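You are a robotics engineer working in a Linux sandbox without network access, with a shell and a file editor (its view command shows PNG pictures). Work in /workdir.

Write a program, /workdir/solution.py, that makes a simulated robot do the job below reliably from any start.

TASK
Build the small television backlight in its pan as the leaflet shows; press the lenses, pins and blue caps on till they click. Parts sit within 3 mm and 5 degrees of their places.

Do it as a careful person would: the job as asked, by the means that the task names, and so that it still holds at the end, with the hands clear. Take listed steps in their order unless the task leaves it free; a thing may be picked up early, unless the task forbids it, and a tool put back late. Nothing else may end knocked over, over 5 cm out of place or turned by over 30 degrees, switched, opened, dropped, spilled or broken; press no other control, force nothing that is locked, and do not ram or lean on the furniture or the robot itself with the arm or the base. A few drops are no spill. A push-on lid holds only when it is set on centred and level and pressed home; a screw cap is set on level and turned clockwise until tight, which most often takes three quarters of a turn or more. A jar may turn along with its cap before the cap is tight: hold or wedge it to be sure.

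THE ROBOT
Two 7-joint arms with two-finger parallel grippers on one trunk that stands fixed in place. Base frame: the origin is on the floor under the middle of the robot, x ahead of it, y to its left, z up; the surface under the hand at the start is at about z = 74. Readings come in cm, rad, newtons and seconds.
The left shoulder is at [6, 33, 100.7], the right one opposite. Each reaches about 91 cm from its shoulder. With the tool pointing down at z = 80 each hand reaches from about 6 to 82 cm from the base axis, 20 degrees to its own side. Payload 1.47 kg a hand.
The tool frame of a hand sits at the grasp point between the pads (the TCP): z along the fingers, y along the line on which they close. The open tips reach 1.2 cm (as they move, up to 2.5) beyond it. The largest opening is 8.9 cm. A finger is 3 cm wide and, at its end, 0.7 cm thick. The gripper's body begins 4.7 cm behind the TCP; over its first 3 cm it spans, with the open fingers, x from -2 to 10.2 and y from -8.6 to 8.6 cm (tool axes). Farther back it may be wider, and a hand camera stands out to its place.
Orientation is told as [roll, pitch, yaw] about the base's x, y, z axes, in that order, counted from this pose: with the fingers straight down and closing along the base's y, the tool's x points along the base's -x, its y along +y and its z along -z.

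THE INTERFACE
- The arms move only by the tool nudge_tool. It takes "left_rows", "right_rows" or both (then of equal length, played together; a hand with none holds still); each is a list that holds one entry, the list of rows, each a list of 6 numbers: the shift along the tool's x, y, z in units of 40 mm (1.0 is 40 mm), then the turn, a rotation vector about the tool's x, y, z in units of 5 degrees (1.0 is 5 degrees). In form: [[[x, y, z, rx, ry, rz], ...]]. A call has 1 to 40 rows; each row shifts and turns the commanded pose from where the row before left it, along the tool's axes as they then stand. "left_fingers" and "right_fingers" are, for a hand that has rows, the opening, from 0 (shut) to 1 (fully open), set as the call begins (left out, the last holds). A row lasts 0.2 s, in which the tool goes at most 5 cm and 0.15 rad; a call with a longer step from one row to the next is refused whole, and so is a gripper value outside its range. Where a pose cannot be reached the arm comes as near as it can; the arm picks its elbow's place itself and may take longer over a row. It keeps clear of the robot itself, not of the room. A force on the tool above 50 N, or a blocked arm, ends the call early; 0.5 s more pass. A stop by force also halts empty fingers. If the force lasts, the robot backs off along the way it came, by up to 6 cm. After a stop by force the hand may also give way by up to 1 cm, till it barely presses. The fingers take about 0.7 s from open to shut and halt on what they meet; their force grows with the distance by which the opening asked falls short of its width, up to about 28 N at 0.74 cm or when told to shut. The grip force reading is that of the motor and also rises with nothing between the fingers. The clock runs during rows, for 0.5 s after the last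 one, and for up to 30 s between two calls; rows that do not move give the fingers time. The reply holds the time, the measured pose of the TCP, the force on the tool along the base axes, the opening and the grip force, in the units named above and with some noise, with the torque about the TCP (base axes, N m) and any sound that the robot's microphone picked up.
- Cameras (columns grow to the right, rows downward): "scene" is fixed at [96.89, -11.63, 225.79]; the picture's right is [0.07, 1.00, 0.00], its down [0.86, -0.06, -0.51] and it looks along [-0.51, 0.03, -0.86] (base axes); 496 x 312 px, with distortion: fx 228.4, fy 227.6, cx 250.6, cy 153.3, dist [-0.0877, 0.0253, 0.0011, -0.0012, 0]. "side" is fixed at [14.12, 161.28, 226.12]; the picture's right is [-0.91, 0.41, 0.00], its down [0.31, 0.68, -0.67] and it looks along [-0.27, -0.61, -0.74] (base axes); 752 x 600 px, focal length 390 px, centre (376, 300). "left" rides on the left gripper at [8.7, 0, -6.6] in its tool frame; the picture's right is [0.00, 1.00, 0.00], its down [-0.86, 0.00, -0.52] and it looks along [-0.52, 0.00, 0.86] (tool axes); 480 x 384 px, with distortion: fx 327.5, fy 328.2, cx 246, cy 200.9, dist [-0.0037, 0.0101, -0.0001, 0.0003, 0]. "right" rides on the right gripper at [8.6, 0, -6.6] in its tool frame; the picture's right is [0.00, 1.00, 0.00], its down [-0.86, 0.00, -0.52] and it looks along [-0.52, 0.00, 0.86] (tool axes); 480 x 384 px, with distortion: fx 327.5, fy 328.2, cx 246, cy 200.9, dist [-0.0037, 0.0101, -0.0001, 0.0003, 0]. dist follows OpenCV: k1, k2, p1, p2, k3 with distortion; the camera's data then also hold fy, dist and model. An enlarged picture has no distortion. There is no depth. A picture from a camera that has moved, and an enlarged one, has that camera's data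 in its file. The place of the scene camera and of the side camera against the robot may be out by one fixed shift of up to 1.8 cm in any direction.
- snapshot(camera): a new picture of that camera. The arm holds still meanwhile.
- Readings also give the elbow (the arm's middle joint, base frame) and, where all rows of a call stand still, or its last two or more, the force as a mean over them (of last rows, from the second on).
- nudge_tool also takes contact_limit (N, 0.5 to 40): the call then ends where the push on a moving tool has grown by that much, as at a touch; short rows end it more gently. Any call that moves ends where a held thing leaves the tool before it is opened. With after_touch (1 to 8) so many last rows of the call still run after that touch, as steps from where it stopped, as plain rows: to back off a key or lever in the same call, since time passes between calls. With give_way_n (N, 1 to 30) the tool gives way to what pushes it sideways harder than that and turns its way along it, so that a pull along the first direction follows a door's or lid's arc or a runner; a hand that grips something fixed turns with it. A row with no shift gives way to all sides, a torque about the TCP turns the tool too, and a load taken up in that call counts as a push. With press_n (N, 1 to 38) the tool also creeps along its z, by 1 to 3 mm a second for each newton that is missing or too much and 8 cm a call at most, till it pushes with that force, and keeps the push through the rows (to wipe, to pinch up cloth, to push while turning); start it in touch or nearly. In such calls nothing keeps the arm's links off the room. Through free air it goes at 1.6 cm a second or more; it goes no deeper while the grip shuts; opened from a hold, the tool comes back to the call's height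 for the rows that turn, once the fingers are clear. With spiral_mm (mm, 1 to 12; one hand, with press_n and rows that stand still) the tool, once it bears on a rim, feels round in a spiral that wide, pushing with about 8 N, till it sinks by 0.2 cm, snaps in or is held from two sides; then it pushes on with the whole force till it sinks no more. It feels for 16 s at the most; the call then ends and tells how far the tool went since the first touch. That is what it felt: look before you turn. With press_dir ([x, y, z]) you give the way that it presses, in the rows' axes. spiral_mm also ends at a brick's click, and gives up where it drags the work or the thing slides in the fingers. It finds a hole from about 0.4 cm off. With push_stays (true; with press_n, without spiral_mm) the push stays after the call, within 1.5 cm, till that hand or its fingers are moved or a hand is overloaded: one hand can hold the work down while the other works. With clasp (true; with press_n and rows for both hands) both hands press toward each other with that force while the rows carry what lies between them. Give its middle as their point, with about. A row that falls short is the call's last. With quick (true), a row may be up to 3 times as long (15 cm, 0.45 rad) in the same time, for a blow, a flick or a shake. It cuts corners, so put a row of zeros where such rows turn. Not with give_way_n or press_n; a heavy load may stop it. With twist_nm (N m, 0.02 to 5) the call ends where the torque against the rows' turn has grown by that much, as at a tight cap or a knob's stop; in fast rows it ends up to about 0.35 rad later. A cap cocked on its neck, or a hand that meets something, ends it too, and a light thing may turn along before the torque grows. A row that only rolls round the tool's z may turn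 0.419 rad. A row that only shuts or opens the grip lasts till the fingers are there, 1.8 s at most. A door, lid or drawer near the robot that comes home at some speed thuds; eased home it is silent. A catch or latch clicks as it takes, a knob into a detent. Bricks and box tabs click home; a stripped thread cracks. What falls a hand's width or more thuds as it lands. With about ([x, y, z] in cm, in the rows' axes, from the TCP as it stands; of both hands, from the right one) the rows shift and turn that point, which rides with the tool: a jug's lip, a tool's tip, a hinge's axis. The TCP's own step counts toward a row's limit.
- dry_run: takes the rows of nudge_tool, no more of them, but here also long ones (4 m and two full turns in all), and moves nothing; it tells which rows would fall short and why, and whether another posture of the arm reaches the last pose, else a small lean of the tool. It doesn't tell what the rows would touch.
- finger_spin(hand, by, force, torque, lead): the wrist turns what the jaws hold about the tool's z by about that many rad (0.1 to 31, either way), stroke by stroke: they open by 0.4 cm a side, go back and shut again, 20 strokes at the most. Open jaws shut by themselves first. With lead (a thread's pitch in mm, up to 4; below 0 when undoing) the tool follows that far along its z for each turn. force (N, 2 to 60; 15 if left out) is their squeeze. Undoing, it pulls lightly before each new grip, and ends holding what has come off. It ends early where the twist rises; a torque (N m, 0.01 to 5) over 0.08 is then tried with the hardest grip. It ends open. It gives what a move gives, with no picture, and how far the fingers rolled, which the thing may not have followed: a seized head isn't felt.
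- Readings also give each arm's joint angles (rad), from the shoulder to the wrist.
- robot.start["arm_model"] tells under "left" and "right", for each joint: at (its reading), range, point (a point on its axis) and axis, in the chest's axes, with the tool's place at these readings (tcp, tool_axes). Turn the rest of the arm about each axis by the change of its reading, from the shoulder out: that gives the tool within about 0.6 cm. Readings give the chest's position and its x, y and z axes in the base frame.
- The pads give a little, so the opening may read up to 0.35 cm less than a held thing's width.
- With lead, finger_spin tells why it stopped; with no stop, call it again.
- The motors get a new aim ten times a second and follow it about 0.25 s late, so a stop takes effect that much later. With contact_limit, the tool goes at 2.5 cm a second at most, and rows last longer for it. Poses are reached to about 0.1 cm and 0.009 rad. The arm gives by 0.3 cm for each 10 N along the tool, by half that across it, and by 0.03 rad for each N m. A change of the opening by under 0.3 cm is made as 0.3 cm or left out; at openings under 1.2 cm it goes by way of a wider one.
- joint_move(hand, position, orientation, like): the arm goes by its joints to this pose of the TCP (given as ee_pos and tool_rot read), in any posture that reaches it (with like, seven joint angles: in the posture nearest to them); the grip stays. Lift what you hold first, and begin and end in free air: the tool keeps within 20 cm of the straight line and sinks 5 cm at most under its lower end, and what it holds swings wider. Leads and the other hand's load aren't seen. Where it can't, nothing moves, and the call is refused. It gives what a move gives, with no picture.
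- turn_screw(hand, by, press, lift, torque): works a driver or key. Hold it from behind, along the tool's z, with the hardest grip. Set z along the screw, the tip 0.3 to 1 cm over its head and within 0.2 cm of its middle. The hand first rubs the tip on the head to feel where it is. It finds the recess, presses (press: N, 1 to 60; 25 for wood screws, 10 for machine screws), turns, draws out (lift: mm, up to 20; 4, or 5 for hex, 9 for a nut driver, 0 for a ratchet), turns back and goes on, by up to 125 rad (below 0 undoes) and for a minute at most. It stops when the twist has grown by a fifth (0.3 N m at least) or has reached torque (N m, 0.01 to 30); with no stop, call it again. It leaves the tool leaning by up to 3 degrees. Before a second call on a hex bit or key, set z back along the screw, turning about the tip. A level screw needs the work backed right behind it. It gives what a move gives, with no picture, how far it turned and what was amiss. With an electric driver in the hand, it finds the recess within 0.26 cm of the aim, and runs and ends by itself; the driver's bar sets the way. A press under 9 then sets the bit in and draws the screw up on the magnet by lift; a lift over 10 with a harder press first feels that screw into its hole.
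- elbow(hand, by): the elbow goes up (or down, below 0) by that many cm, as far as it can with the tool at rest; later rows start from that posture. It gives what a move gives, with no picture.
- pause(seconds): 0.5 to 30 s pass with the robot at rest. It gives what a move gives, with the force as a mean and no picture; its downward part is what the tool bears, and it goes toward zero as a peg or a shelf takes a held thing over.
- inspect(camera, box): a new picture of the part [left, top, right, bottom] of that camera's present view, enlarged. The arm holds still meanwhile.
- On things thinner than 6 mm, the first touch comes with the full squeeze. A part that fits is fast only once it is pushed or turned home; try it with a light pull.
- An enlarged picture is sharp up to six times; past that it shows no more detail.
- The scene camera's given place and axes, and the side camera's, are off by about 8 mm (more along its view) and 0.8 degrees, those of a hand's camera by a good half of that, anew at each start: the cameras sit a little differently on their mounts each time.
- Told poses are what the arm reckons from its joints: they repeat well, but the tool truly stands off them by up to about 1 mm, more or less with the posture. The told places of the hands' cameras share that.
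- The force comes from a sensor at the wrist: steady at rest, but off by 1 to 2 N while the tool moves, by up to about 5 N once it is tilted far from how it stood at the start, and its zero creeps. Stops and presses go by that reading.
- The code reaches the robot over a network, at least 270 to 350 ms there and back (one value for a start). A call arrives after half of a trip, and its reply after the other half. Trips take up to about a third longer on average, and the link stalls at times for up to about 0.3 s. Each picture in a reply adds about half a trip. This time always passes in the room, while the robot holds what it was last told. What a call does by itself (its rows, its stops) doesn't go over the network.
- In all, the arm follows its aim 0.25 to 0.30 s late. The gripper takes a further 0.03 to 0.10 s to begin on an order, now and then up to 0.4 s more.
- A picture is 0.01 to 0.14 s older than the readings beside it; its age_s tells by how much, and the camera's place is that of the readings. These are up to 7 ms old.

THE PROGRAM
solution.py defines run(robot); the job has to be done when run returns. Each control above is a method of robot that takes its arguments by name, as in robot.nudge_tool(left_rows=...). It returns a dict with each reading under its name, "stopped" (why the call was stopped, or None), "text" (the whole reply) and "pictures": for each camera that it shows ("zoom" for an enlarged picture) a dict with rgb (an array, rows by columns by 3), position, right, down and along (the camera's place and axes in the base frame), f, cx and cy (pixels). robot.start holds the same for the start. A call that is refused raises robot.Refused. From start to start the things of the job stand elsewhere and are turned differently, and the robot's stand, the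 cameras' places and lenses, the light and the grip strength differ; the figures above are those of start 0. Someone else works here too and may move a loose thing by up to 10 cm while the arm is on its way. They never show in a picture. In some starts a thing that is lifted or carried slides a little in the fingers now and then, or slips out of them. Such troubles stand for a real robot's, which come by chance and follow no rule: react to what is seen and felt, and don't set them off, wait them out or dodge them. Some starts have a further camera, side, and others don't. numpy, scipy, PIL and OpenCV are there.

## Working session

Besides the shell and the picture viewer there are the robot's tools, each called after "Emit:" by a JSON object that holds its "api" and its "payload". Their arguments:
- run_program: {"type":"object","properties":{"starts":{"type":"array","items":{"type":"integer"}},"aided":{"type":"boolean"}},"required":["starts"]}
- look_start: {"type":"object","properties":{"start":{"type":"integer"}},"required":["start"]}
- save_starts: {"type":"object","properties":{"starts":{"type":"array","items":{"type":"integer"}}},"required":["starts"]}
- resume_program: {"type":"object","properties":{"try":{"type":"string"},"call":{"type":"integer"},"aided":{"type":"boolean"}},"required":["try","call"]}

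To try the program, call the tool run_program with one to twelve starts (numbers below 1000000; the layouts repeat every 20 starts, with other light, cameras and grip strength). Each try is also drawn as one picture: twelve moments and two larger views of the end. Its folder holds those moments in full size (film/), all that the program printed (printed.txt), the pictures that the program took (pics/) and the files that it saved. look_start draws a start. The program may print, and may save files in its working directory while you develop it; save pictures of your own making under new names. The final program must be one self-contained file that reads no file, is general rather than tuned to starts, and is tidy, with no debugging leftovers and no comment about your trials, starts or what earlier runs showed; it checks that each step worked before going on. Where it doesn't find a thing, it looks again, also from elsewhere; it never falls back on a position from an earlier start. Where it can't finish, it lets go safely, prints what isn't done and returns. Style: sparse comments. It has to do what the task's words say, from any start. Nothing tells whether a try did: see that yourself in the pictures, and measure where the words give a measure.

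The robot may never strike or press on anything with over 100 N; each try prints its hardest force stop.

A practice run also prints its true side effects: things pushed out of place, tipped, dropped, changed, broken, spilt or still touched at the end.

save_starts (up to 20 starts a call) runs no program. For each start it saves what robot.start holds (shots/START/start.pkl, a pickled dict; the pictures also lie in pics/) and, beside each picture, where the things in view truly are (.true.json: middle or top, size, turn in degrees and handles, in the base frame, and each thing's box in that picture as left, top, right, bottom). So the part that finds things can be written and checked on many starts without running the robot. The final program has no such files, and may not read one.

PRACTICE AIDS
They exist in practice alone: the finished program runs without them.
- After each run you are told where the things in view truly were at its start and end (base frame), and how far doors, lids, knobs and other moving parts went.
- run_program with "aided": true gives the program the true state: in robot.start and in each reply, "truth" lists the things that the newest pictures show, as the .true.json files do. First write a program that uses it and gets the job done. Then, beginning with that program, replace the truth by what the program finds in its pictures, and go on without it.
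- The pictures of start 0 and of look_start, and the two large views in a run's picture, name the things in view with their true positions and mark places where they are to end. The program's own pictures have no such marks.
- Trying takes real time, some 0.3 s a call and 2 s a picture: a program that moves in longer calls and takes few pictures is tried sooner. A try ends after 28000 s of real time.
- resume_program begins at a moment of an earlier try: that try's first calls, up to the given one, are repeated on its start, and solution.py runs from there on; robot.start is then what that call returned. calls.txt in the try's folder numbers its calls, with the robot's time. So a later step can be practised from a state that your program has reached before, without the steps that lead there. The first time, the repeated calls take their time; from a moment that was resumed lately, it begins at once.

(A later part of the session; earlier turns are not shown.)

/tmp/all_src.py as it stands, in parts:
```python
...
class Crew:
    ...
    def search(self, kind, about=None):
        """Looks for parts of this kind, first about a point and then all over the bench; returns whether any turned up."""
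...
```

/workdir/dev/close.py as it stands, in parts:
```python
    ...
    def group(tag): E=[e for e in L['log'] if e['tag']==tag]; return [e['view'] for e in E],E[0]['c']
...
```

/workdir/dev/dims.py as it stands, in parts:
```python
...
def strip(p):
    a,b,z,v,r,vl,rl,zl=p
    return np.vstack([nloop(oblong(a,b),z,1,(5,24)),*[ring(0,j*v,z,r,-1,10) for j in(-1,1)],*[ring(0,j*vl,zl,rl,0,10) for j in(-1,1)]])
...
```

```bash
cd /workdir; cat dev/p_dev.py dev/t_plan.py dev/t_bench.py dev/ed.py dev/rv.py show.sh short.sh; ls dev runs; ls /tmp/*.pkl
```

```text
import pickle, os, time, traceback
np.set_printoptions(precision=2, suppress=True, linewidth=200)
PATIENCE, MINUTES = 6, 38
KINDS = {k.name: k for k in list(COUNTS) + [BLOCK]}


class Proxy:
    def __init__(self, robot):
        self._r, self.n, self.start, self.Refused, self.k, self.cams = robot, 0, robot.start, robot.Refused, 0, []

    def __getattr__(self, name):
        def call(**kw):
            self.n += 1
            self.t0 = self.__dict__.get("t0", time.time())
            if time.time() - self.t0 > 60 * MINUTES or self.n > self.__dict__.get("n0", 0) + 1100:
                raise SystemError("dev time cap")
            r = getattr(self._r, name)(**kw)
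            if name in ("snapshot", "inspect"):
                self.k += 1
                print(f"         (pic {self.k} call {self.n})")
            else:
                more = [l for l in r["text"].splitlines() if not l.startswith(("left_", "right_", "chest ", "time:", "stops so far")) and "joints allow" not in l and "changed by as much" not in l and l.strip()]
                if more:
                    print(f"         ({name} {self.n}: {more})"[:400])
            return r
        return call


P2 = lambda p: None if p is None else (p.p, p.R)
Q2 = lambda t: None if t is None else Pose(*t)


def checkpoint(self):
    b = self.bench
    if any(a.load for a in self.arms):
        return
    state = dict(n=self.robot.n, things=[(t.kind.name, P2(t.pose), P2(t.seat), t.tries, [P2(m) for m in t.missed]) for t in b.things],
                 maps=(b.table, b.bare, b.covered, b.ground.astype(np.float16)), busy=self.busy and self.busy.side, start=self.start0,
                 arms=[(P2(a.fix), P2(a.goal), P2(a.at), a.width, a.asked, a.joints) for a in self.arms])
    import gzip
    pickle.dump(state, gzip.open(f"state_{self.robot.n}.pkl", "wb", 1))
    self.idle = getattr(self, "idle", 0) + 1 if getattr(self, "done", -1) == sum(t.seat is not None for t in b.things) else 0
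    self.done = sum(t.seat is not None for t in b.things)
    if self.idle >= PATIENCE:
        raise SystemError("dev abort")
    print(f"## checkpoint {self.robot.n} t {max(a.reply.get('time', 0) for a in self.arms):.0f} done {self.done}")


Job.checkpoint = checkpoint
_picture = Arm.picture


def picture(self, *a, **k):
    v = _picture(self, *a, **k)
    self.robot.cams.append((self.robot.k, self.side, P2(v.pose), P2(v.tool), v.f, v.c, v.dist, self.width))
    pickle.dump(self.robot.cams, open("cams.pkl", "wb"))
    return v


Arm.picture = picture


def restore(robot, path):
    import gzip
    s = pickle.load(gzip.open(path, "rb"))
    robot.start, robot.n, robot.n0 = s["start"], s["n"], s["n"]
    job = Job(robot)
    b = job.bench
    b.table, b.bare, b.covered, ground = s["maps"]
    b.level[:] = b.table
    b.ground = np.where(ground > b.table + 0.2, ground, b.table).astype(np.float32)
    for name, pose, seat, tries, missed in s["things"]:
        t = Thing(KINDS[name], Q2(pose))
        t.seat, t.tries, t.missed = Q2(seat), tries, [Q2(m) for m in missed]
        b.things.append(t)
    for a, (fix, goal, at, a.width, a.asked, a.joints) in zip(job.arms, s["arms"]):
        a.fix, a.goal, a.at, a.calibrated = Q2(fix), Q2(goal), Q2(at), True
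        if a.side == s["busy"]:
            job.busy = a
    job.start0 = s["start"]
    return job


def run(robot):
    robot = Proxy(robot)
    if RESUME:
        job = restore(robot, RESUME)
    else:
        job = Job(robot)
        job.start0 = {k: v for k, v in robot.start.items() if k != "truth"}
        job.start0["pictures"] = {k: robot.start["pictures"][k] for k in ("left", "right")}
        job.survey()
        print([(t.kind.name, t.pose.p.round(1).tolist()) for t in job.bench.things if t.kind in (STRIP, PIN, CAP)], {k.name: job.bench.missing(k) for k in COUNTS if job.bench.missing(k)})
        job.checkpoint()
    try:
        for kind in STEPS:
            if kind.name in ONLY or not ONLY:
                if kind is DIFFUSER and job.free_seats(kind):
                    job.clear_rim()
                if not job.install(kind):
                    break
        job.park()
    except SystemError as e:
        print(e)
    except Exception:
        print(traceback.format_exc())
    print("\n" * 3 + " " * 2600 + "END", {k.name: len(job.free_seats(k)) for k in STEPS if job.free_seats(k)})
from shapefit import *
import time,sys
g=globals()
class R: pass
def mkjob(s):
    r=R(); r.start=pickle.load(open(f'/workdir/shots/{s%20}/start.pkl','rb')); J=Job(r)
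    th,gr,bare,tr=pickle.load(open(f'/tmp/bench{s}.pkl','rb')); K={k.name:k for k in list(COUNTS)+[BLOCK]}
    B=J.bench=Bench(74.04); B.things=[Thing(K[n],Pose(p,R_)) for n,p,R_ in th]; B.ground,B.bare,B.covered=gr,bare,tr
    for t in B.things:
        k,P=t.kind,t.pose; lean=angle(P.axis,UP)
        if k in (STRIP,FRAME,REFLECTOR) and lean<4 and P.p[2]<74.4: t.pose=lying(*P.p[:2],74.04,P.yaw)
        if k in (CAP,PIN):
            l=0 if k is CAP and (lean<20 or lean>160) else 90 if k is CAP else 106
            t.pose=resting(k,rot_z(heading(P.axis))@rot_y(l),t.middle,74.04)
    return J
def desc(t,P):
    c,arm,gr=P; at=attitude((t.pose@gr.pose).R)
    return f'{arm.side[0]} {c:.1f} {gr.use} az{at[0]:.0f} t{at[1]:.0f} r{at[2]:.0f}'
if __name__=='__main__':
  for s in map(int,sys.argv[1:]):
    J=mkjob(s); B=J.bench; t0=time.time(); print('==',s,end='')
    for kind in STEPS:
        seats=list(SEATS[kind][0]); out=''
        if kind is DIFFUSER:
            for cap in B.loose(CAP):
                later = Heights(B.ground, [t for t in B.things if t is not cap and t.kind not in (DIFFUSER, FRAME)] + J.covers())
                beyond = np.abs(B.pan.pose.inv()(cap.middle)[:2]) - (11.3, 7.3)
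                if beyond.max() < 2.5 or not J.plan(cap, [], heights=later):
                    P=J.plan(cap,[]); out+=f' [early cap @{cap.pose.p[:2].round()} {desc(cap,P) if P else "NONE"}]'; B.things.remove(cap)
        for t in sorted(B.loose(kind),key=lambda t:-t.pose.p[2]):
            P=J.plan(t,seats); seat=seats[0]; where=f'@{t.pose.p[0]:.0f},{t.pose.p[1]:.0f} lean{angle(t.pose.axis,UP):.0f}'
            if P:
                c,arm,gr=P
                S=plan_seat(arm,B.heights(t),B.pan.pose,kind,gr.pose.inv(),gr.width,seats) if gr.use=='fit' else None
                if S: seat=S[1]
                if c>(6 if kind is not PIN else 20): out+=f' [{desc(t,P)}{"" if S or gr.use!="fit" else "!"} {where}]'
            else:
                out+=f' [NONE {where}'
                apart = lambda other: np.linalg.norm(other.pose(other.kind.underside) - t.middle, axis=1).min()
                for o in sorted([o for k in (STRIP, PIN, CAP, FRAME, REFLECTOR) for o in B.loose(k) if o is not t and apart(o) < 8],key=apart):
                    if J.plan(t, seats, heights=B.heights(t, o)) and J.plan(o, []):
                        c,arm,gr=J.plan(o,[]); arm.at=arm.goal=o.pose@gr.pose; arm.width=gr.width; arm.take(o,gr)
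                        T=plan_rest(arm,J.nearest(B.pan.pose.p),B,[t,*J.covers()]); Q=T@arm.hold
                        out+=f' move {o.kind.name} {o.pose.p[:2].round()} y{o.pose.yaw:.0f} -> {Q.p[:2].round()} y{Q.yaw:.0f}'; o.pose=Q; break
                else:
                    t1=time.time(); D=kind is STRIP and plan_drag(J.arms,B,t,seats)
                    if D: t.pose=t.pose.shifted(D[2]); out+=f' drag {D[2][:2].round(1)} {attitude(D[1].R).round()} {time.time()-t1:.0f}s'
                P=J.plan(t,seats); out+=f' then {desc(t,P) if P else None}]'
            seats.remove(seat); t.seat=seat; t.pose=B.pan.pose@seat
        if out: print('\n   ',kind.name,out,end='')
    print('  ',round(time.time()-t0,1),flush=True)
from shapefit import *
import time,sys
g=globals()
for s in map(int,sys.argv[1:]):
    V,T=survey(s,g); V=[v for v in V if v.tag=='survey']; t0=time.time()
    B=Bench(74.04); tm=[]
    for k in COUNTS:
        t0=time.time()
        if k is LENS: B.chart(V)
        B.find(V,k); tm.append(round(time.time()-t0,1))
    B.chart(V)
    print(s,tm,'missing',{k.name:B.missing(k) for k in COUNTS if B.missing(k)},[round(float(t.pose.score),2) for t in B.all(STRIP)],[round(float(t.pose.p[2]),2) for t in B.all(LENS)[:2]],flush=True)
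    pickle.dump(([(t.kind.name,t.pose.p,t.pose.R) for t in B.things],B.ground,B.bare,B.covered),open(f'/tmp/bench{s}.pkl','wb'))
def sub(f,a,b):
    import glob
    f=glob.glob('/workdir/src/%s*.py'%f)[0] if f[0].isdigit() else '/workdir/'+f
    s=open(f).read(); assert s.count(a)==1,(f,s.count(a),a); open(f,'w').write(s.replace(a,b))
def cut(f,a,b,new):
    """replaces from a up to (not including) b; b None = end of file"""
    import glob
    f=glob.glob('/workdir/src/%s*.py'%f)[0] if f[0].isdigit() else '/workdir/'+f
    s=open(f).read(); assert s.count(a)==1,(f,s.count(a),a); i=s.index(a); j=len(s) if b is None else s.index(b,i+1); open(f,'w').write(s[:i]+new+s[j:])
# helpers to replay a run's pictures: V=load('015'); V[k] is the View of picture k
import sys,glob,pickle,json,gzip; sys.path.insert(0,'/workdir/dev')
from shapefit import *
def load(run):
    d=glob.glob(f'/workdir/runs/{run}*')[0]
    fs=[f for f in sorted(glob.glob(d+'/pics/*.png'),key=lambda f:int(f.split('/')[-1].split('_')[0])) if '/000_' not in f]
    class L(dict):
        def __missing__(s,k):
            _,side,pose,tool,f,c,dist,width=[c for c in cams if c[0]==k][0][:8]
            last=[c for c in cams if c[1]==side][-1]; P=Pose(*tool)@Pose(*last[3]).inv()@Pose(*last[2]); pose=(P.p,P.R); R=pose[1]
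            v=View(dict(rgb=cv2.imread(fs[k-1-skip])[...,::-1],f=f[0],fy=f[1],cx=c[0]+.5,cy=c[1]+.5,dist=dist,position=pose[0],right=R[:,0],down=R[:,1],along=R[:,2]))
            v.tool=Pose(*tool); v.width=width; v.side=side
            for low,high in hand_boxes(width)[:8]: v.cover(v.tool(box_points(low-.02,high+.02,9.0)))
            s[k]=v; return v
    cams=pickle.load(open(d+'/cams.pkl','rb')); skip=cams[-1][0]-len(fs)
    o=L(); o.dir=d; o.n=cams[-1][0]; return o
def sheet(run,ks,cols=3,scale=1.0,out='/workdir/out/m.png'):
    V=load(run); ims=[]
    for k in ks:
        im=cv2.resize(V[k].rgb,None,fx=scale,fy=scale,interpolation=cv2.INTER_AREA if scale<1 else cv2.INTER_CUBIC); cv2.putText(im,str(k),(4,16),0,.55,(255,0,0),2); ims.append(im)
    save(out,ims,cols)
if __name__=='__main__':
    a=sys.argv; ks=[]
    for t in a[4:]: ks+=list(range(int(t.split('-')[0]),int(t.split('-')[-1])+1))
    sheet(a[1],ks,int(a[2]),float(a[3]))
#!/bin/bash
# show.sh run : compact printed text
grep -v -E '^(left|right|chest)[_ ]' /workdir/runs/$1*/printed.txt | grep -v -E '^ *\(nudge_tool [0-9]*: \["[a-z]* joints allow[^"]*"(, .stops so far[^]]*)?\]\)' | sed -e 's/"[a-z]* joints allow[^"]*",\? *//' -e 's/ *(pic \([0-9]*\) call [0-9]*)/#\1/' | tr '\n' '~' | sed -e 's/\(#[0-9]*\)~/\1 /g' | tr '~' '\n' | sed -e 's/  */ /g' -e 's/\(\.[0-9][0-9]\)[0-9]*/\1/g' -e 's/\b0\././g' | cut -c1-${W:-200}
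#!/bin/bash
W=${W:-150} ./show.sh $1 | grep -v -E '^ *(aim|sway|down|pan |seat |press|level)|hold firm|^ *$|heard: snap|^#[0-9]* pan|untangle' | sed -e 's/array(//g; s/np.float64//g; s/## checkpoint/##/'
dev:
boardfit.py
calib_right.pkl
close.py
data.py
dims.py
draw.py
ed.py
fing0.py
fing1.py
fing2.py
large.pkl
mosaic.py
mounts.py
p_close.py
p_comp.py
p_dev.py
p_flat.py
p_ramp.py
pan0.py
pan1.py
rv.py
shapefit.py
t_bench.py
t_large.py
t_plan.py
t_small.py
t_spots.py
t_strips.py

runs:
002_start0
003_start0
004_start0
005_start0
006_start5
007_start5
008_start5
009_start20
009_start21
010_start20
010_start21
010_start22
010_start23
011_start24
011_start25
011_start26
011_start27
011_start28
011_start29
011_start30
011_start31
012_start32
012_start33
012_start34
012_start35
012_start36
012_start37
012_start38
012_start39
013_start14
014_start14
015_start41
016_start41
017_start21
017_start28
018_start28
019_start41
019_start45
019_start46
019_start52
019_start55
019_start57
020_start25
020_start32
020_start35
020_start37
021_start60
021_start61
021_start62
021_start63
021_start64
021_start65
021_start66
021_start67
/tmp/bench20.pkl
/tmp/bench21.pkl
/tmp/bench22.pkl
/tmp/bench23.pkl
/tmp/bench24.pkl
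/tmp/bench25.pkl
/tmp/bench26.pkl
/tmp/bench27.pkl
/tmp/bench28.pkl
/tmp/bench29.pkl
/tmp/bench30.pkl
/tmp/bench31.pkl
/tmp/bench32.pkl
/tmp/bench33.pkl
/tmp/bench34.pkl
/tmp/bench35.pkl
/tmp/bench36.pkl
/tmp/bench37.pkl
/tmp/bench38.pkl
/tmp/bench39.pkl
/tmp/fix_20_left.pkl
/tmp/fix_20_right.pkl
/tmp/fix_21_left.pkl
/tmp/fix_21_right.pkl
/tmp/fix_22_left.pkl
/tmp/fix_22_right.pkl
/tmp/fix_23_left.pkl
/tmp/fix_23_right.pkl
/tmp/fix_24_left.pkl
/tmp/fix_24_right.pkl
/tmp/fix_25_left.pkl
/tmp/fix_25_right.pkl
/tmp/fix_26_left.pkl
/tmp/fix_26_right.pkl
/tmp/fix_27_left.pkl
/tmp/fix_27_right.pkl
/tmp/fix_28_left.pkl
/tmp/fix_28_right.pkl
/tmp/fix_29_left.pkl
/tmp/fix_29_right.pkl
/tmp/fix_30_left.pkl
/tmp/fix_30_right.pkl
/tmp/fix_31_left.pkl
/tmp/fix_31_right.pkl
/tmp/fix_32_left.pkl
/tmp/fix_32_right.pkl
/tmp/fix_33_left.pkl
/tmp/fix_33_right.pkl
/tmp/fix_34_left.pkl
/tmp/fix_34_right.pkl
/tmp/fix_35_left.pkl
/tmp/fix_35_right.pkl
/tmp/fix_36_left.pkl
/tmp/fix_36_right.pkl
/tmp/fix_37_left.pkl
/tmp/fix_37_right.pkl
/tmp/fix_38_left.pkl
/tmp/fix_38_right.pkl
/tmp/fix_39_left.pkl
/tmp/fix_39_right.pkl
/tmp/th20.pkl
/tmp/th21.pkl
/tmp/th22.pkl
/tmp/th23.pkl
/tmp/th24.pkl
/tmp/th25.pkl
/tmp/th26.pkl
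/tmp/th27.pkl
/tmp/th28.pkl
/tmp/th29.pkl
/tmp/th30.pkl
/tmp/th31.pkl
/tmp/th32.pkl
/tmp/th33.pkl
/tmp/th34.pkl
/tmp/th35.pkl
/tmp/th36.pkl
/tmp/th37.pkl
/tmp/th38.pkl
/tmp/th39.pkl
```

```bash
cd /workdir; cat dev/mosaic.py | head -30; python3 -c "
import cv2; print(cv2.imread('out/mos20.png').shape)"; grep -n -i -E 'strip' alltruth.txt | head -8; head -30 alltruth.txt | cut -c1-200
```

```text
import sys; sys.path.insert(0,'/workdir/dev')
from data import *
globals().update(src())
def mosaic(s,res=0.115,z=74.3):
    L=load(s)
    xs=np.arange(92,38,-res); ys=np.arange(44,-68,-res)
    X,Y=np.meshgrid(xs,ys,indexing='ij'); P=np.stack([X,Y,np.full_like(X,z)],-1)
    out=np.zeros(X.shape+(3,),np.uint8); best=np.full(X.shape,1e9)
    for e in L['log']:
        if e['tag']!='survey': continue
        v=View(e['pic']); uv=v.project(P)
        ok=v.holds(uv,1)&((uv[...,1]<258)|(np.abs(uv[...,0]-246)<85))&(((P-v.pose.p)@v.pose.axis)>1)
        d=np.hypot(X-v.pose.p[0],Y-v.pose.p[1]); d[~ok]=1e10
        im=cv2.remap(v.rgb,uv[...,0].astype(np.float32),uv[...,1].astype(np.float32),cv2.INTER_CUBIC)
        m=d<best; out[m]=im[m]; best[m]=d[m]
    return out
if __name__=='__main__':
    for s in range(20,40):
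        Image.fromarray(mosaic(s)).save(f'out/mos{s}.png')
(470, 974, 3)
3:   short light strip [48.6, -25.0, 75.7] 49.0 20 [74.0, 77.5]
4:   short light strip [47.3, -43.3, 74.8] 4.0 28 [74.0, 75.6]
5:   short light strip [74.6, 8.6, 74.3] 54.0 0 [74.1, 74.4]
15:   short light strip [72.3, 14.9, 75.2] -35.0 11 [74.1, 76.2]
16:   short light strip [61.0, 9.1, 75.5] 152.0 15 [74.1, 76.9]
17:   short light strip [49.5, -19.4, 75.8] -33.0 0 [75.6, 75.9]
27:   short light strip [54.2, -15.1, 75.0] 32.0 0 [74.8, 75.1]
28:   short light strip [80.0, -9.1, 74.2] -176.0 0 [74.0, 74.3]
== 0
   small backlight pan [70.3, -17.2, 76.3] -91.0 0 [74.0, 78.7]
   short light strip [48.6, -25.0, 75.7] 49.0 20 [74.0, 77.5]
   short light strip [47.3, -43.3, 74.8] 4.0 28 [74.0, 75.6]
   short light strip [74.6, 8.6, 74.3] 54.0 0 [74.1, 74.4]
   small white reflector [73.3, 12.9, 74.9] -82.0 0 [74.0, 75.7]
   small diffuser [74.6, -45.0, 76.1] -91.0 0 [76.0, 76.2]
   black panel frame [55.2, -44.0, 74.4] -93.0 0 [74.0, 74.9]
   support pin [76.8, -1.2, 74.5] -139.0 106 [73.4, 75.6]
   support pin [69.2, -1.2, 74.5] 14.0 106 [73.4, 75.6]
   blue push cap [52.4, -5.8, 74.6] -142.0 0 [74.0, 75.2]
   lenses [[53.6, 19.5, 75.8], [53.6, 15.5, 75.8], [53.6, 11.5, 75.8], [58.6, 19.5, 75.8], [58.6, 15.5, 75.8], [58.6, 11.5, 75.8]]
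== 1
   small backlight pan [69.3, -16.1, 76.3] 90.0 0 [74.0, 78.7]
   short light strip [72.3, 14.9, 75.2] -35.0 11 [74.1, 76.2]
   short light strip [61.0, 9.1, 75.5] 152.0 15 [74.1, 76.9]
   short light strip [49.5, -19.4, 75.8] -33.0 0 [75.6, 75.9]
   small white reflector [69.0, 13.1, 74.9] 179.0 0 [74.0, 75.7]
   small diffuser [73.1, -48.8, 76.1] -84.0 0 [76.0, 76.2]
   black panel frame [54.7, -47.7, 74.4] -94.0 0 [74.0, 74.9]
   support pin [59.9, -1.0, 74.5] -132.0 106 [73.4, 75.7]
   support pin [59.3, 21.5, 74.5] 159.0 106 [73.3, 75.8]
   blue push cap [44.1, -6.6, 74.6] 28.0 0 [74.0, 75.2]
   lenses [[48.6, 19.5, 75.8], [48.6, 15.5, 75.8], [48.6, 11.5, 75.8], [53.6, 19.5, 75.8], [53.6, 15.5, 75.8], [53.6, 11.5, 75.8]]
== 2
   small backlight pan [70.1, -6.0, 76.3] -90.0 0 [74.0, 78.7]
   short light strip [54.2, -15.1, 75.0] 32.0 0 [74.8, 75.1]
   short light strip [80.0, -9.1, 74.2] -176.0 0 [74.0, 74.3]
   short light strip [53.3, -35.3, 74.8] 91.0 7 [74.0, 75.5]
   small white reflector [76.6, 32.4, 74.9] 87.0 0 [74.0, 75.7]
```

```bash
cd /workdir; for s in 63 65 67; do echo == $s; ./show.sh 021_start$s | grep -B4 -E 'left the tool|slipped' | cut -c1-230; done | head -70
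```

```text
== 63
#25 #26 strip .91 2 [ 57.78 -36.11 74.06] 1.46
 level .87 [ 57.79 -36.1 74. ]
 pick strip right fit 3.5 [ 58. -34. 76.8] [-96. 29. -.]
 short .25 True width 1.76 [-2.5 -.3 6.6]
 (nudge_tool 84: ['stopped in row 4 (right hand): the held thing left the tool; the commanded pose is now the measured one'])
strip: it slipped out of the fingers
--
 pick strip right fit 3.3 [ 57.6 -37.8 76.8] [83. 29. .]
 untangle [ 1.89 -.87 -2.04 1.97 -.35 .83 -1.49]
 short .29 True width 1.76 [-2. .5 6.4]
#32 hold firm .90 [-.05 -.23 .06] -.46 loose .91 [-.05 -.23 .06] [ .35 -.32 .74]
 (nudge_tool 108: ['stopped in row 14 (right hand): the held thing left the tool; the commanded pose is now the measured one'])
strip: it slipped out of the fingers
== 65
 level .88 [ 57.09 -34.18 74. ]
 pick strip right fit 3.2 [ 56.8 -36.3 76.8] [81. 29. .]
 short .15 True width 1.79 [-2.1 .4 6.6]
#19 hold firm .90 [-.01 .03 -.04] -.8 loose .90 [-.01 .03 -.05] [ .22 -.47 1.05]
 (nudge_tool 64: ['stopped in row 4 (right hand): the held thing left the tool; the commanded pose is now the measured one'])
strip: it slipped out of the fingers
--
 level .86 [ 56.76 -34.94 74. ]
 pick strip right fit 3.2 [ 56.4 -37. 76.8] [79. 29. .]
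 short .16 True width 1.76 [-1.1 .2 6.7]
#25 hold firm .91 [ .01 .02 -.04] -1.11 loose .91 [ .01 .03 -.06] [-.31 -.33 1.1 ]
 (nudge_tool 83: ['stopped in row 8 (right hand): the held thing left the tool; the commanded pose is now the measured one'])
strip: it slipped out of the fingers
== 67
## checkpoint 96 t 182 done 3
#29 pick lens right fit 2.4 [58.6 1.5 78.5] [48. 25. .]
 short .01 False width 1.76 [.2 .3 .2]
#30 hold firm .96 [.04 .09 . ] .0 loose .96 [.04 .1 .03] [. . .]
 (nudge_tool 106: ['stopped in row 9 (right hand): the held thing left the tool; the commanded pose is now the measured one'])
lens: it slipped out of the fingers
--
 press [-1.7 .3 27.1] True [.06 .01 .11]
## checkpoint 153 t 277 done 5
#42 pick lens right fit 2.4 [58.6 9.5 78.5] [36. 25. .]
 short .06 False width 1.71 [. .2 .6]
 (nudge_tool 161: ['stopped in row 4 (right hand): the held thing left the tool; the commanded pose is now the measured one'])
lens: it slipped out of the fingers
--
## checkpoint 192 t 346 done 6
#50 pick lens right fit 2.4 [53.6 9.5 78.5] [36. 25. .]
 short .01 False width 1.71 [. .4 .2]
#51 hold firm .96 [.02 .1 . ] .0 loose .97 [.04 .11 .05] [. . .]
lens: it slipped out of the fingers
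 (nudge_tool 203: ['stopped in row 1 (right hand): the held thing left the tool; the commanded pose is now the measured one'])
```

```bash
cd /workdir; for s in 60 61 62 63 64 65 66 67; do echo == $s $(grep -c '   pick' runs/021_start$s/printed.txt) picks; ./show.sh 021_start$s | grep -E 'pick |hold firm' | python3 -c "
import sys,re
k=''
for l in sys.stdin:
    if 'pick' in l: k=l.split('pick')[1].split()[0]; n=0; continue
    m=re.search(r'hold firm (\S+) \[(.*?)\] (\S+) loose (\S+) \[(.*?)\] \[(.*?)\]',l)
    if m:
        d=[float(x) if x not in ('.','-.') else 0 for x in m.group(5).split()]; r=[float(x) if x not in ('.','-.') else 0 for x in m.group(6).split()]
        if max(map(abs,d))>.17 or max(map(abs,r))>3 : print('  ',k,n,m.group(1),m.group(4),d,r)
        n+=1
"; done; ls runs/021_start67; sed -n '100,110p;158,163p;198,205p' runs/021_start67/calls.txt | cut -c1-200
```

```text
== 60 3 picks
   strip 1 .80 .84 [0, 0.01, -0.06] [3.43, -1.04, 1.97]
   strip 5 .80 .83 [0, 0.02, -0.05] [3.26, -0.77, 1.71]
   reflector 0 .22 .84 [-0.07, 0.1, 0.22] [1.71, 0.2, 0.09]
== 61 25 picks
   strip 1 .75 .77 [0, -0.01, -0.01] [-4.37, -0.68, -2.42]
   strip 0 .71 .73 [-0.05, -0.03, 0.03] [-1.53, 0.24, -3.2]
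   strip 1 .82 .83 [-0.01, -0.03, 0.01] [-4.85, 0.2, -2.68]
   cap 0 .44 .72 [-0.27, -0.04, -0.32] [-0.03, 8.38, 0]
   frame 0 .74 .77 [-0.02, 0.08, -0.29] [0.89, 0.55, -0.05]
   frame 1 .69 .82 [0, 0.35, -0.12] [1.11, 4.39, 0.46]
   frame 2 .69 .75 [-0.01, -0.27, -0.11] [-0.73, -2.48, -0.36]
   frame 6 .61 .76 [-0.02, -0.27, -0.5] [-0.33, 0.12, -0.27]
   frame 1 .64 .79 [0, 0.36, -0.08] [0.51, 4.17, 0.34]
   frame 6 .55 .72 [-0.03, 0.2, -0.31] [1.26, 4.17, 0.12]
   frame 1 .75 .78 [-0.02, 0.39, -0.18] [1.42, 4.93, 0.53]
   frame 3 .72 .78 [0.03, 0.28, 0.11] [0.22, 3.03, 0.23]
   cap 0 .60 .71 [-0.22, -0.15, -0.49] [-0.41, 8.76, -0.08]
   cap 0 .69 .78 [-0.18, 0.07, -0.52] [-0.04, 7.94, -0.01]
   cap 0 .64 .68 [-0.18, -0.06, -0.62] [0.32, 8.7, 0.12]
   cap 1 .58 .63 [0, 0, 0.1] [0.31, -6.81, 0.17]
   cap 2 .59 .62 [0.01, 0, 0.1] [0.08, -6.72, 0.05]
   cap 0 .61 .67 [-0.07, -0.17, -0.57] [-0.05, 8.66, -0.02]
== 62 6 picks
   strip 0 .90 .90 [-0.15, -0.22, -0.01] [0.51, -0.28, -0.3]
== 63 5 picks
   strip 1 .64 .67 [-0.05, 0.02, -0.13] [4.19, -1.53, 1.91]
   strip 2 .65 .67 [-0.06, 0, -0.1] [3.07, -3.73, 1.09]
   strip 0 .90 .91 [-0.05, -0.23, 0.06] [0.35, -0.32, 0.74]
== 64 4 picks
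   strip 1 .78 .81 [0, -0.01, -0.04] [-5.34, -0.6, -3.03]
== 65 24 picks
   reflector 1 .19 .87 [-0.02, 0.01, -0.58] [-3.65, -0.21, -0.02]
   pin 0 .41 .71 [0.03, 0.02, 0.14] [0.95, 0.14, -6.02]
   diffuser 0 .80 .82 [-0.15, 0.17, 0.3] [-0.35, -1.41, 0.61]
   diffuser 1 .43 .81 [0.03, -0.01, -0.57] [0.01, 2.39, 0.21]
   frame 1 .79 .80 [0.04, -0.38, 0.89] [0.81, -0.45, 0.09]
   cap 1 .65 .72 [0.05, 0.02, 0.26] [0.2, -8.41, 0.11]
   cap 0 .70 .70 [0.08, 0.04, 0.27] [0.17, -4.31, 0.12]
   cap 0 .60 .69 [0.05, 0.03, 0.25] [0.41, -8.48, 0.23]
   cap 1 .59 .67 [-0.04, 0.03, -0.29] [0.36, 7.35, 0.21]
== 66 22 picks
   strip 1 .74 .81 [-0.02, 0.01, -0.11] [7.32, -1.52, 3.06]
   strip 0 .87 .92 [0.1, 0.09, 0.07] [1.66, 0.59, 3.86]
   strip 1 .78 .82 [-0.01, 0.02, -0.01] [6.66, 0.43, 2.84]
   reflector 0 .25 .86 [-0.01, -0.02, 0.23] [-1.63, -0.12, 0.18]
   pin 0 .68 .72 [0, -0.18, 0.25] [0.43, 0.29, -0.49]
   pin 0 .51 .50 [-0.06, -0.07, 0.28] [0.33, -3.57, -0.95]
   pin 0 .58 .63 [-0.27, 0.29, -0.39] [-0.47, -0.2, 1.59]
   diffuser 0 .75 .83 [-0.06, 0.05, 0.18] [-0.46, -0.95, -0.12]
   frame 1 .72 .85 [0.01, -0.27, -0.1] [-1.05, 3.46, -0.29]
   frame 2 .62 .84 [-0.02, 0.32, -0.23] [-0.05, -1.32, 0.32]
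   cap 0 .68 .73 [0.14, -0.02, 0.49] [0.4, -8.53, 0.22]
   cap 1 .67 .73 [0.15, -0.01, 0.49] [0.29, -8.06, 0.16]
   cap 0 .70 .80 [0, 0.04, -0.5] [-1.12, 8.12, -0.43]
   cap 1 .72 .75 [0.15, -0.13, 0.48] [-0.26, -8.51, -0.1]
   cap 2 .72 .77 [0.14, -0.12, 0.46] [-0.34, -8.52, -0.13]
   cap 0 .73 .75 [0.12, 0.05, 0.46] [0.22, -7.79, 0.12]
   cap 1 .70 .73 [0.06, 0.02, 0.26] [-0.08, -4.86, -0.04]
== 67 14 picks
   strip 1 .75 .78 [-0.03, 0.01, -0.14] [5.08, -1.07, 2.12]
calls.txt
cams.pkl
film
film.png
pics
printed.txt
solution.py
state_112.pkl
state_133.pkl
state_153.pkl
state_169.pkl
state_192.pkl
state_209.pkl
state_217.pkl
state_238.pkl
state_24.pkl
state_253.pkl
state_262.pkl
state_264.pkl
state_280.pkl
state_293.pkl
state_306.pkl
state_49.pkl
state_73.pkl
state_96.pkl
100 189.1 s nudge_tool
101 191.2 s nudge_tool
102 193.6 s nudge_tool
103 195.5 s nudge_tool
104 197.2 s nudge_tool
105 197.6 s inspect
106 200.4 s nudge_tool
107 202.2 s nudge_tool
108 202.6 s snapshot
109 204.5 s nudge_tool
110 204.8 s snapshot
158 286.2 s nudge_tool
159 288.7 s nudge_tool
160 290.6 s nudge_tool
161 292.3 s nudge_tool
162 296.7 s nudge_tool
163 299.6 s nudge_tool
198 358.5 s nudge_tool
199 360.5 s nudge_tool
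200 362.2 s nudge_tool
201 362.6 s inspect
202 366.9 s nudge_tool
203 367.6 s nudge_tool
204 369.6 s nudge_tool
205 370.0 s snapshot
```

```bash
cd /workdir; cat > dev/mm.py <<'E'
import sys,cv2,numpy as np
ims=[]
for s in sys.argv[1:]:
    im=cv2.imread(f'/workdir/out/mos{20+int(s)}.png')[:, 40:900]; cv2.putText(im,'L'+s,(4,22),0,.8,(0,0,255),2); ims.append(cv2.resize(im,None,fx=.9,fy=.9,interpolation=cv2.INTER_AREA))
while len(ims)%2: ims.append(ims[0]*0)
cv2.imwrite('/workdir/out/m.png',np.vstack([np.hstack(ims[i:i+2]) for i in range(0,len(ims),2)]))
E
python3 dev/mm.py 0 2 3 4 8 9
```

```text
(no output)
```

View /workdir/out/m.png

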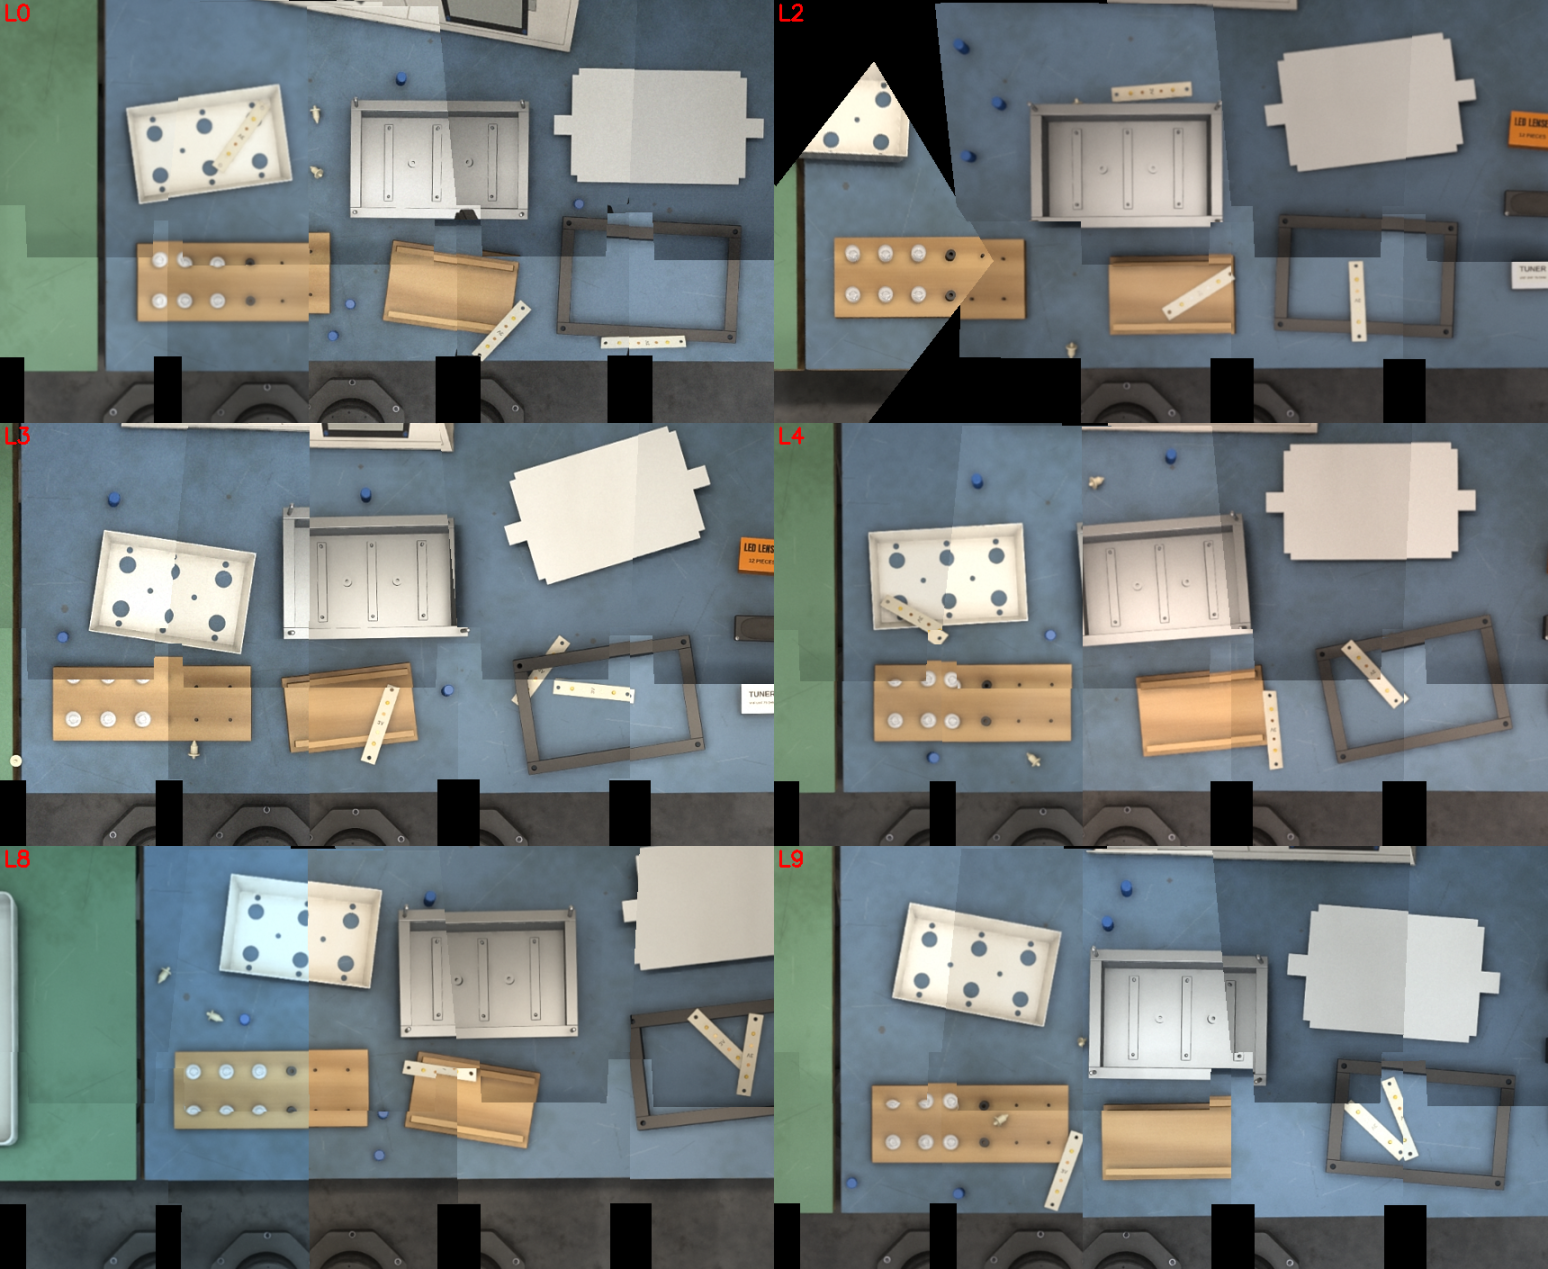

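```bash
cd /workdir; python3 dev/mm.py 10 11 16 17 18 19; python3 - <<'E'
import re
L=None
for l in open('/workdir/alltruth.txt'):
    if l.startswith('=='): print(); print(l.strip(),end=' '); continue
    if 'strip' in l: print(re.sub(r'\s+',' ',l.replace('short light strip','').replace(', ',',')),end='|')
E
```

```text
== 0  [48.6,-25.0,75.7] 49.0 20 [74.0,77.5] | [47.3,-43.3,74.8] 4.0 28 [74.0,75.6] | [74.6,8.6,74.3] 54.0 0 [74.1,74.4] |
== 1  [72.3,14.9,75.2] -35.0 11 [74.1,76.2] | [61.0,9.1,75.5] 152.0 15 [74.1,76.9] | [49.5,-19.4,75.8] -33.0 0 [75.6,75.9] |
== 2  [54.2,-15.1,75.0] 32.0 0 [74.8,75.1] | [80.0,-9.1,74.2] -176.0 0 [74.0,74.3] | [53.3,-35.3,74.8] 91.0 7 [74.0,75.5] |
== 3  [53.6,-8.9,75.6] -109.0 7 [74.8,76.4] | [57.8,-36.1,74.2] -6.0 0 [74.0,74.3] | [60.2,-29.3,74.2] -127.0 0 [74.0,74.3] |
== 4  [66.7,21.6,75.6] 145.0 21 [74.1,77.1] | [59.9,-37.2,74.7] 133.0 7 [74.0,75.5] | [52.7,-24.2,74.6] 96.0 29 [74.0,75.2] |
== 5  [57.1,-34.1,74.2] -9.0 0 [74.0,74.3] | [47.5,-32.5,74.2] 179.0 0 [74.0,74.3] | [70.4,13.5,75.4] -79.0 13 [74.1,76.7] |
== 6  [50.6,-16.8,74.6] -107.0 13 [74.0,75.2] | [76.4,-5.6,75.9] -45.0 0 [75.7,76.1] | [47.5,-37.9,74.2] -171.0 0 [74.0,74.3] |
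== 7  [70.4,-10.3,74.2] -63.0 0 [74.0,74.3] | [52.3,-39.1,75.0] 3.0 1 [74.8,75.2] | [54.3,-55.2,74.2] 10.0 0 [74.0,74.3] |
== 8  [63.1,-17.3,75.4] 171.0 27 [74.8,75.9] | [67.0,-53.2,74.7] -45.0 6 [74.0,75.4] |
== 9  [50.0,2.5,74.8] -108.0 7 [74.0,75.6] | [56.7,-40.8,74.2] 111.0 5 [74.0,74.5] | [55.6,-37.2,74.2] 136.0 0 [74.0,74.3] |
== 10  [51.9,-33.3,74.7] 122.0 6 [74.0,75.4] | [49.6,-24.9,74.8] -109.0 17 [74.0,75.7] | [59.5,-44.0,75.1] 171.0 0 [74.9,75.2] |
== 11  [58.6,4.1,74.8] -75.0 11 [74.0,75.6] | [73.7,8.4,75.2] 48.0 15 [74.0,76.4] | [58.6,5.5,74.8] -77.0 9 [74.0,75.6] |
== 12  [56.4,-26.4,74.2] 118.0 0 [74.0,74.3] | [57.2,-0.2,75.4] -166.0 5 [74.8,76.1] | [52.6,-8.1,75.5] -42.0 8 [74.8,76.2] |
== 13  [52.2,12.9,74.2] -179.0 0 [74.0,74.3] | [59.8,-19.1,75.0] 176.0 0 [74.8,75.1] | [63.9,-40.0,75.1] -132.0 0 [74.9,75.2] |
== 14  [55.4,-38.8,74.6] -85.0 5 [74.0,75.2] | [51.6,-34.9,74.8] 66.0 10 [74.0,75.6] | [51.3,-51.8,75.1] 52.0 0 [74.9,75.2] |
== 15  [57.7,27.2,74.6] -174.0 21 [74.0,75.2] | [45.1,-11.5,75.4] -164.0 17 [74.6,76.1] | [55.6,-27.5,74.2] -76.0 0 [74.0,74.3] |
== 16  [64.2,7.2,74.2] -1.0 0 [74.0,74.3] | [72.5,6.7,74.6] -97.0 3 [74.1,75.0] | [48.8,-25.4,74.2] 22.0 0 [74.0,74.3] |
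== 17  [46.9,-24.5,75.6] 140.0 25 [74.0,77.2] | [73.9,5.6,74.2] -102.0 0 [74.0,74.3] | [48.5,-46.7,74.2] 17.0 0 [74.0,74.3] |
== 18  [47.9,-21.8,74.2] 79.0 0 [74.0,74.3] | [54.9,-20.0,75.5] -172.0 37 [74.8,76.1] | [46.4,-1.7,74.2] 170.0 0 [74.0,74.3] |
== 19  [45.3,-56.5,75.1] -173.0 0 [74.9,75.2] | [68.5,-10.2,75.3] 63.0 12 [74.1,76.6] | [50.5,-53.1,74.7] -80.0 6 [74.0,75.4] |
```

View /workdir/out/m.png

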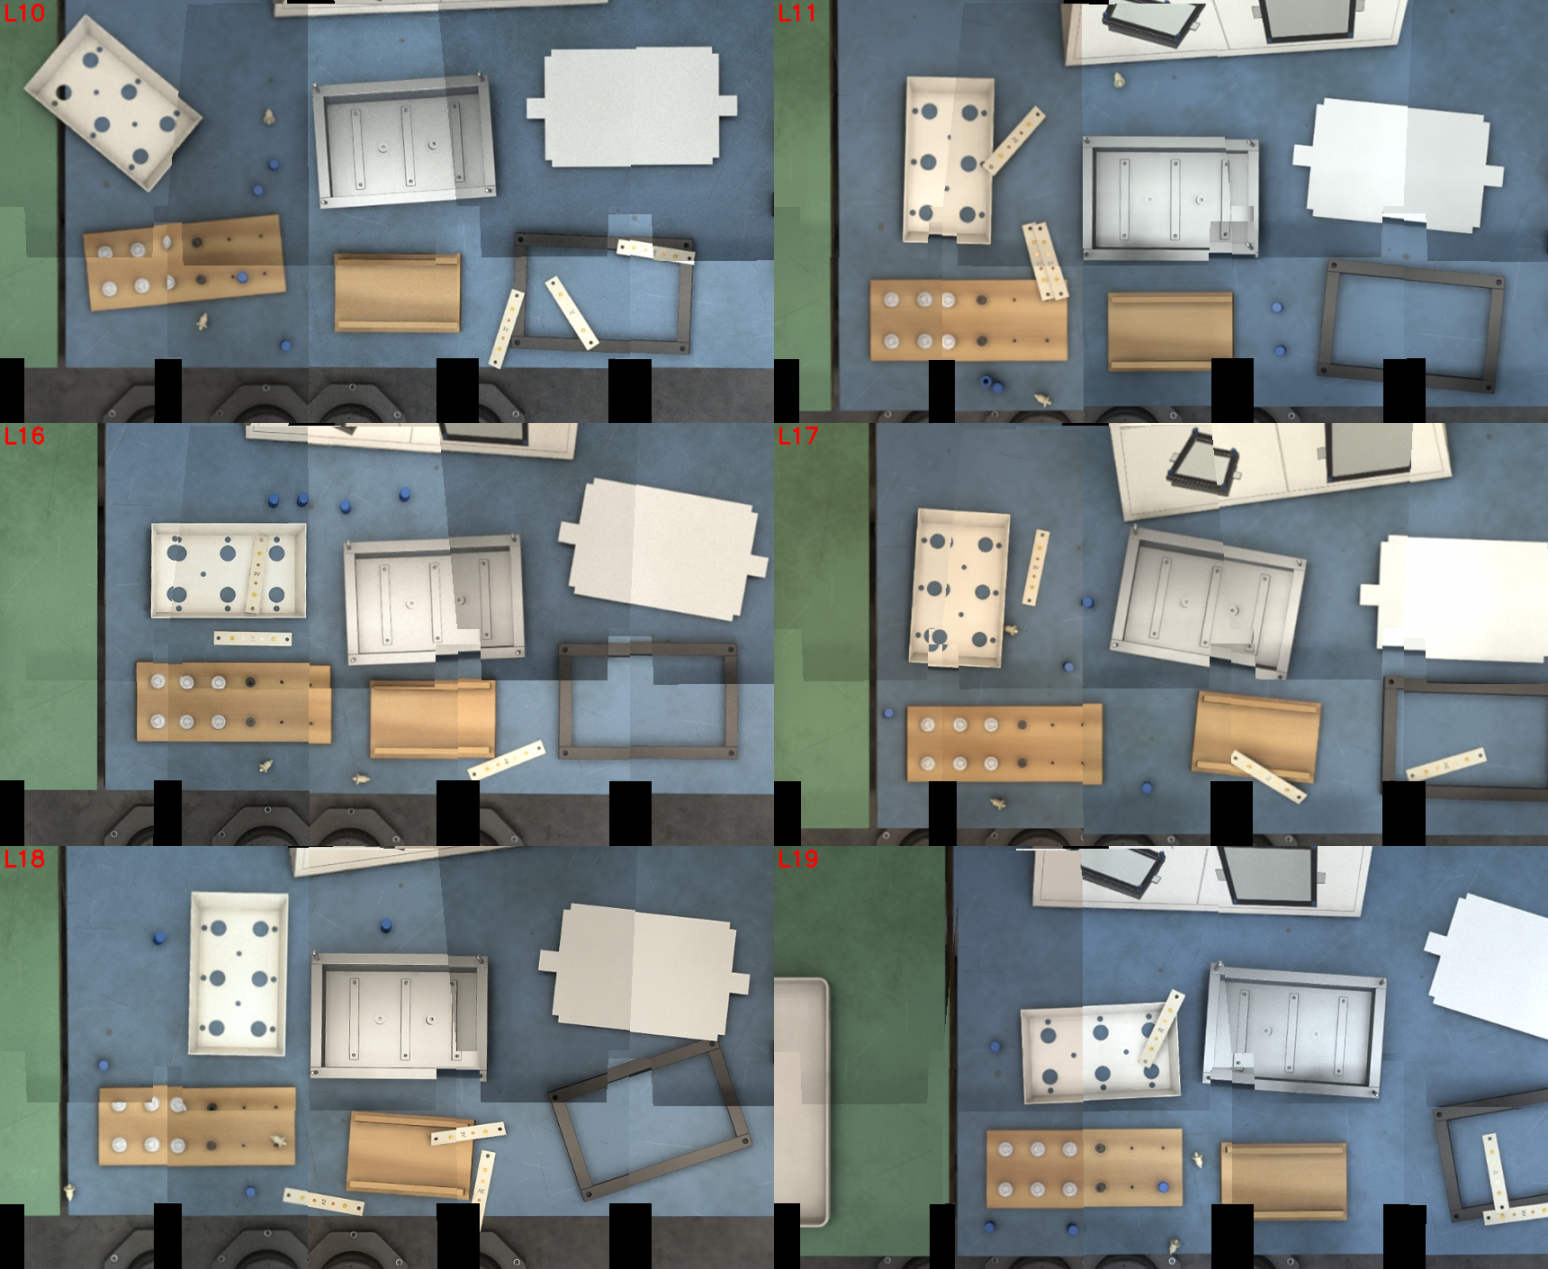

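```bash
cd /workdir; ./short.sh 021_start60 | sed -n '1,2p;8,40p' | cut -c1-170; cat dev/draw.py
```

```text
#1 #2 #3 #4 #5 #6 #7 #8 #9 #10 [('strip', [48.8, -24.9, 75.6]), ('strip', [47.4, -43.2, 74.7]), ('strip', [74.7, 8.5, 74.3]), ('pin', [69.0, -1.6, 75.
## 24 t 44 done 0
#23 #24 strip .92 1 [ 47.43 -43.31 74.61] 28.33
 pick strip right fit 9.8 [ 46.3 -46.8 77.1] [-95. 16. 29.]
 short .08 True width 1.79 [-1.2 -.3 2.8]
#28 seated .90 pan .83 [[-.01, .06, -.13], [-.01, .06, -.13], [-.02, .06, .0], [-.02, .06, .01]]
## 94 t 193 done 2
#29 #30 strip .62 2 [74.72 8.51 74.19] 10.63
strip: there is no room for the fingers
## 99 t 204 done 2
#31 large .86 [73.36 12.86 73.97] .27
 pick reflector left fit .1 [66.8 11.9 77.4] [-82. -. 26.]
 short -.05 False width .08 [-.2 .3 .2]
 set down [66.74 11.92 77.35] [-81.91 -.29 26.13] 1.71
#33 #34 strip .62 2 [74.58 8.59 73.92] 14.99
strip: there is no room for the fingers
## 117 t 241 done 2
#35 #36 strip .62 2 [74.59 8.59 73.95] 15.46
strip: there is no room for the fingers
## 121 t 250 done 2
#37 #38 strip .6 2 [74.56 8.59 73.95] 8.97
strip: there is no room for the fingers
## 125 t 259 done 2
#39 #40 strip .6 2 [74.57 8.6 73.96] 15.21
strip: there is no room for the fingers
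## 129 t 267 done 2
#41 #42 strip .57 2 [74.58 8.6 74. ] 11.88
strip: there is no room for the fingers
dev abort
 END {'strip': 1, 'lens': 6, 'reflector': 1, 'pin': 2, 'diffuser': 1, 'frame': 1, 'cap': 4}
import numpy as np, cv2
def overlay(view, items, scale=2, crop=None):
    im=cv2.resize(view.rgb,None,fx=scale,fy=scale,interpolation=cv2.INTER_CUBIC)
    for shape,pose in items:
        rows=shape.edges(pose.inv()(view.pose.p))
        uv=view.project(pose(rows[:,:3]))
        for u,v in uv:
            if abs(u)<3000 and abs(v)<3000: cv2.circle(im,(int(((u+.5)*scale-.5)*16),int(((v+.5)*scale-.5)*16)),14,(255,0,0),-1,cv2.LINE_AA,4)
    return im
def save(path,ims,cols=2):
    H=max(i.shape[0] for i in ims);W=max(i.shape[1] for i in ims)
    rows=(len(ims)+cols-1)//cols
    o=np.zeros((H*rows,W*cols,3),np.uint8)
    for k,i in enumerate(ims): o[k//cols*H:k//cols*H+i.shape[0],k%cols*W:k%cols*W+i.shape[1]]=i
    cv2.imwrite(path,o[...,::-1])
```

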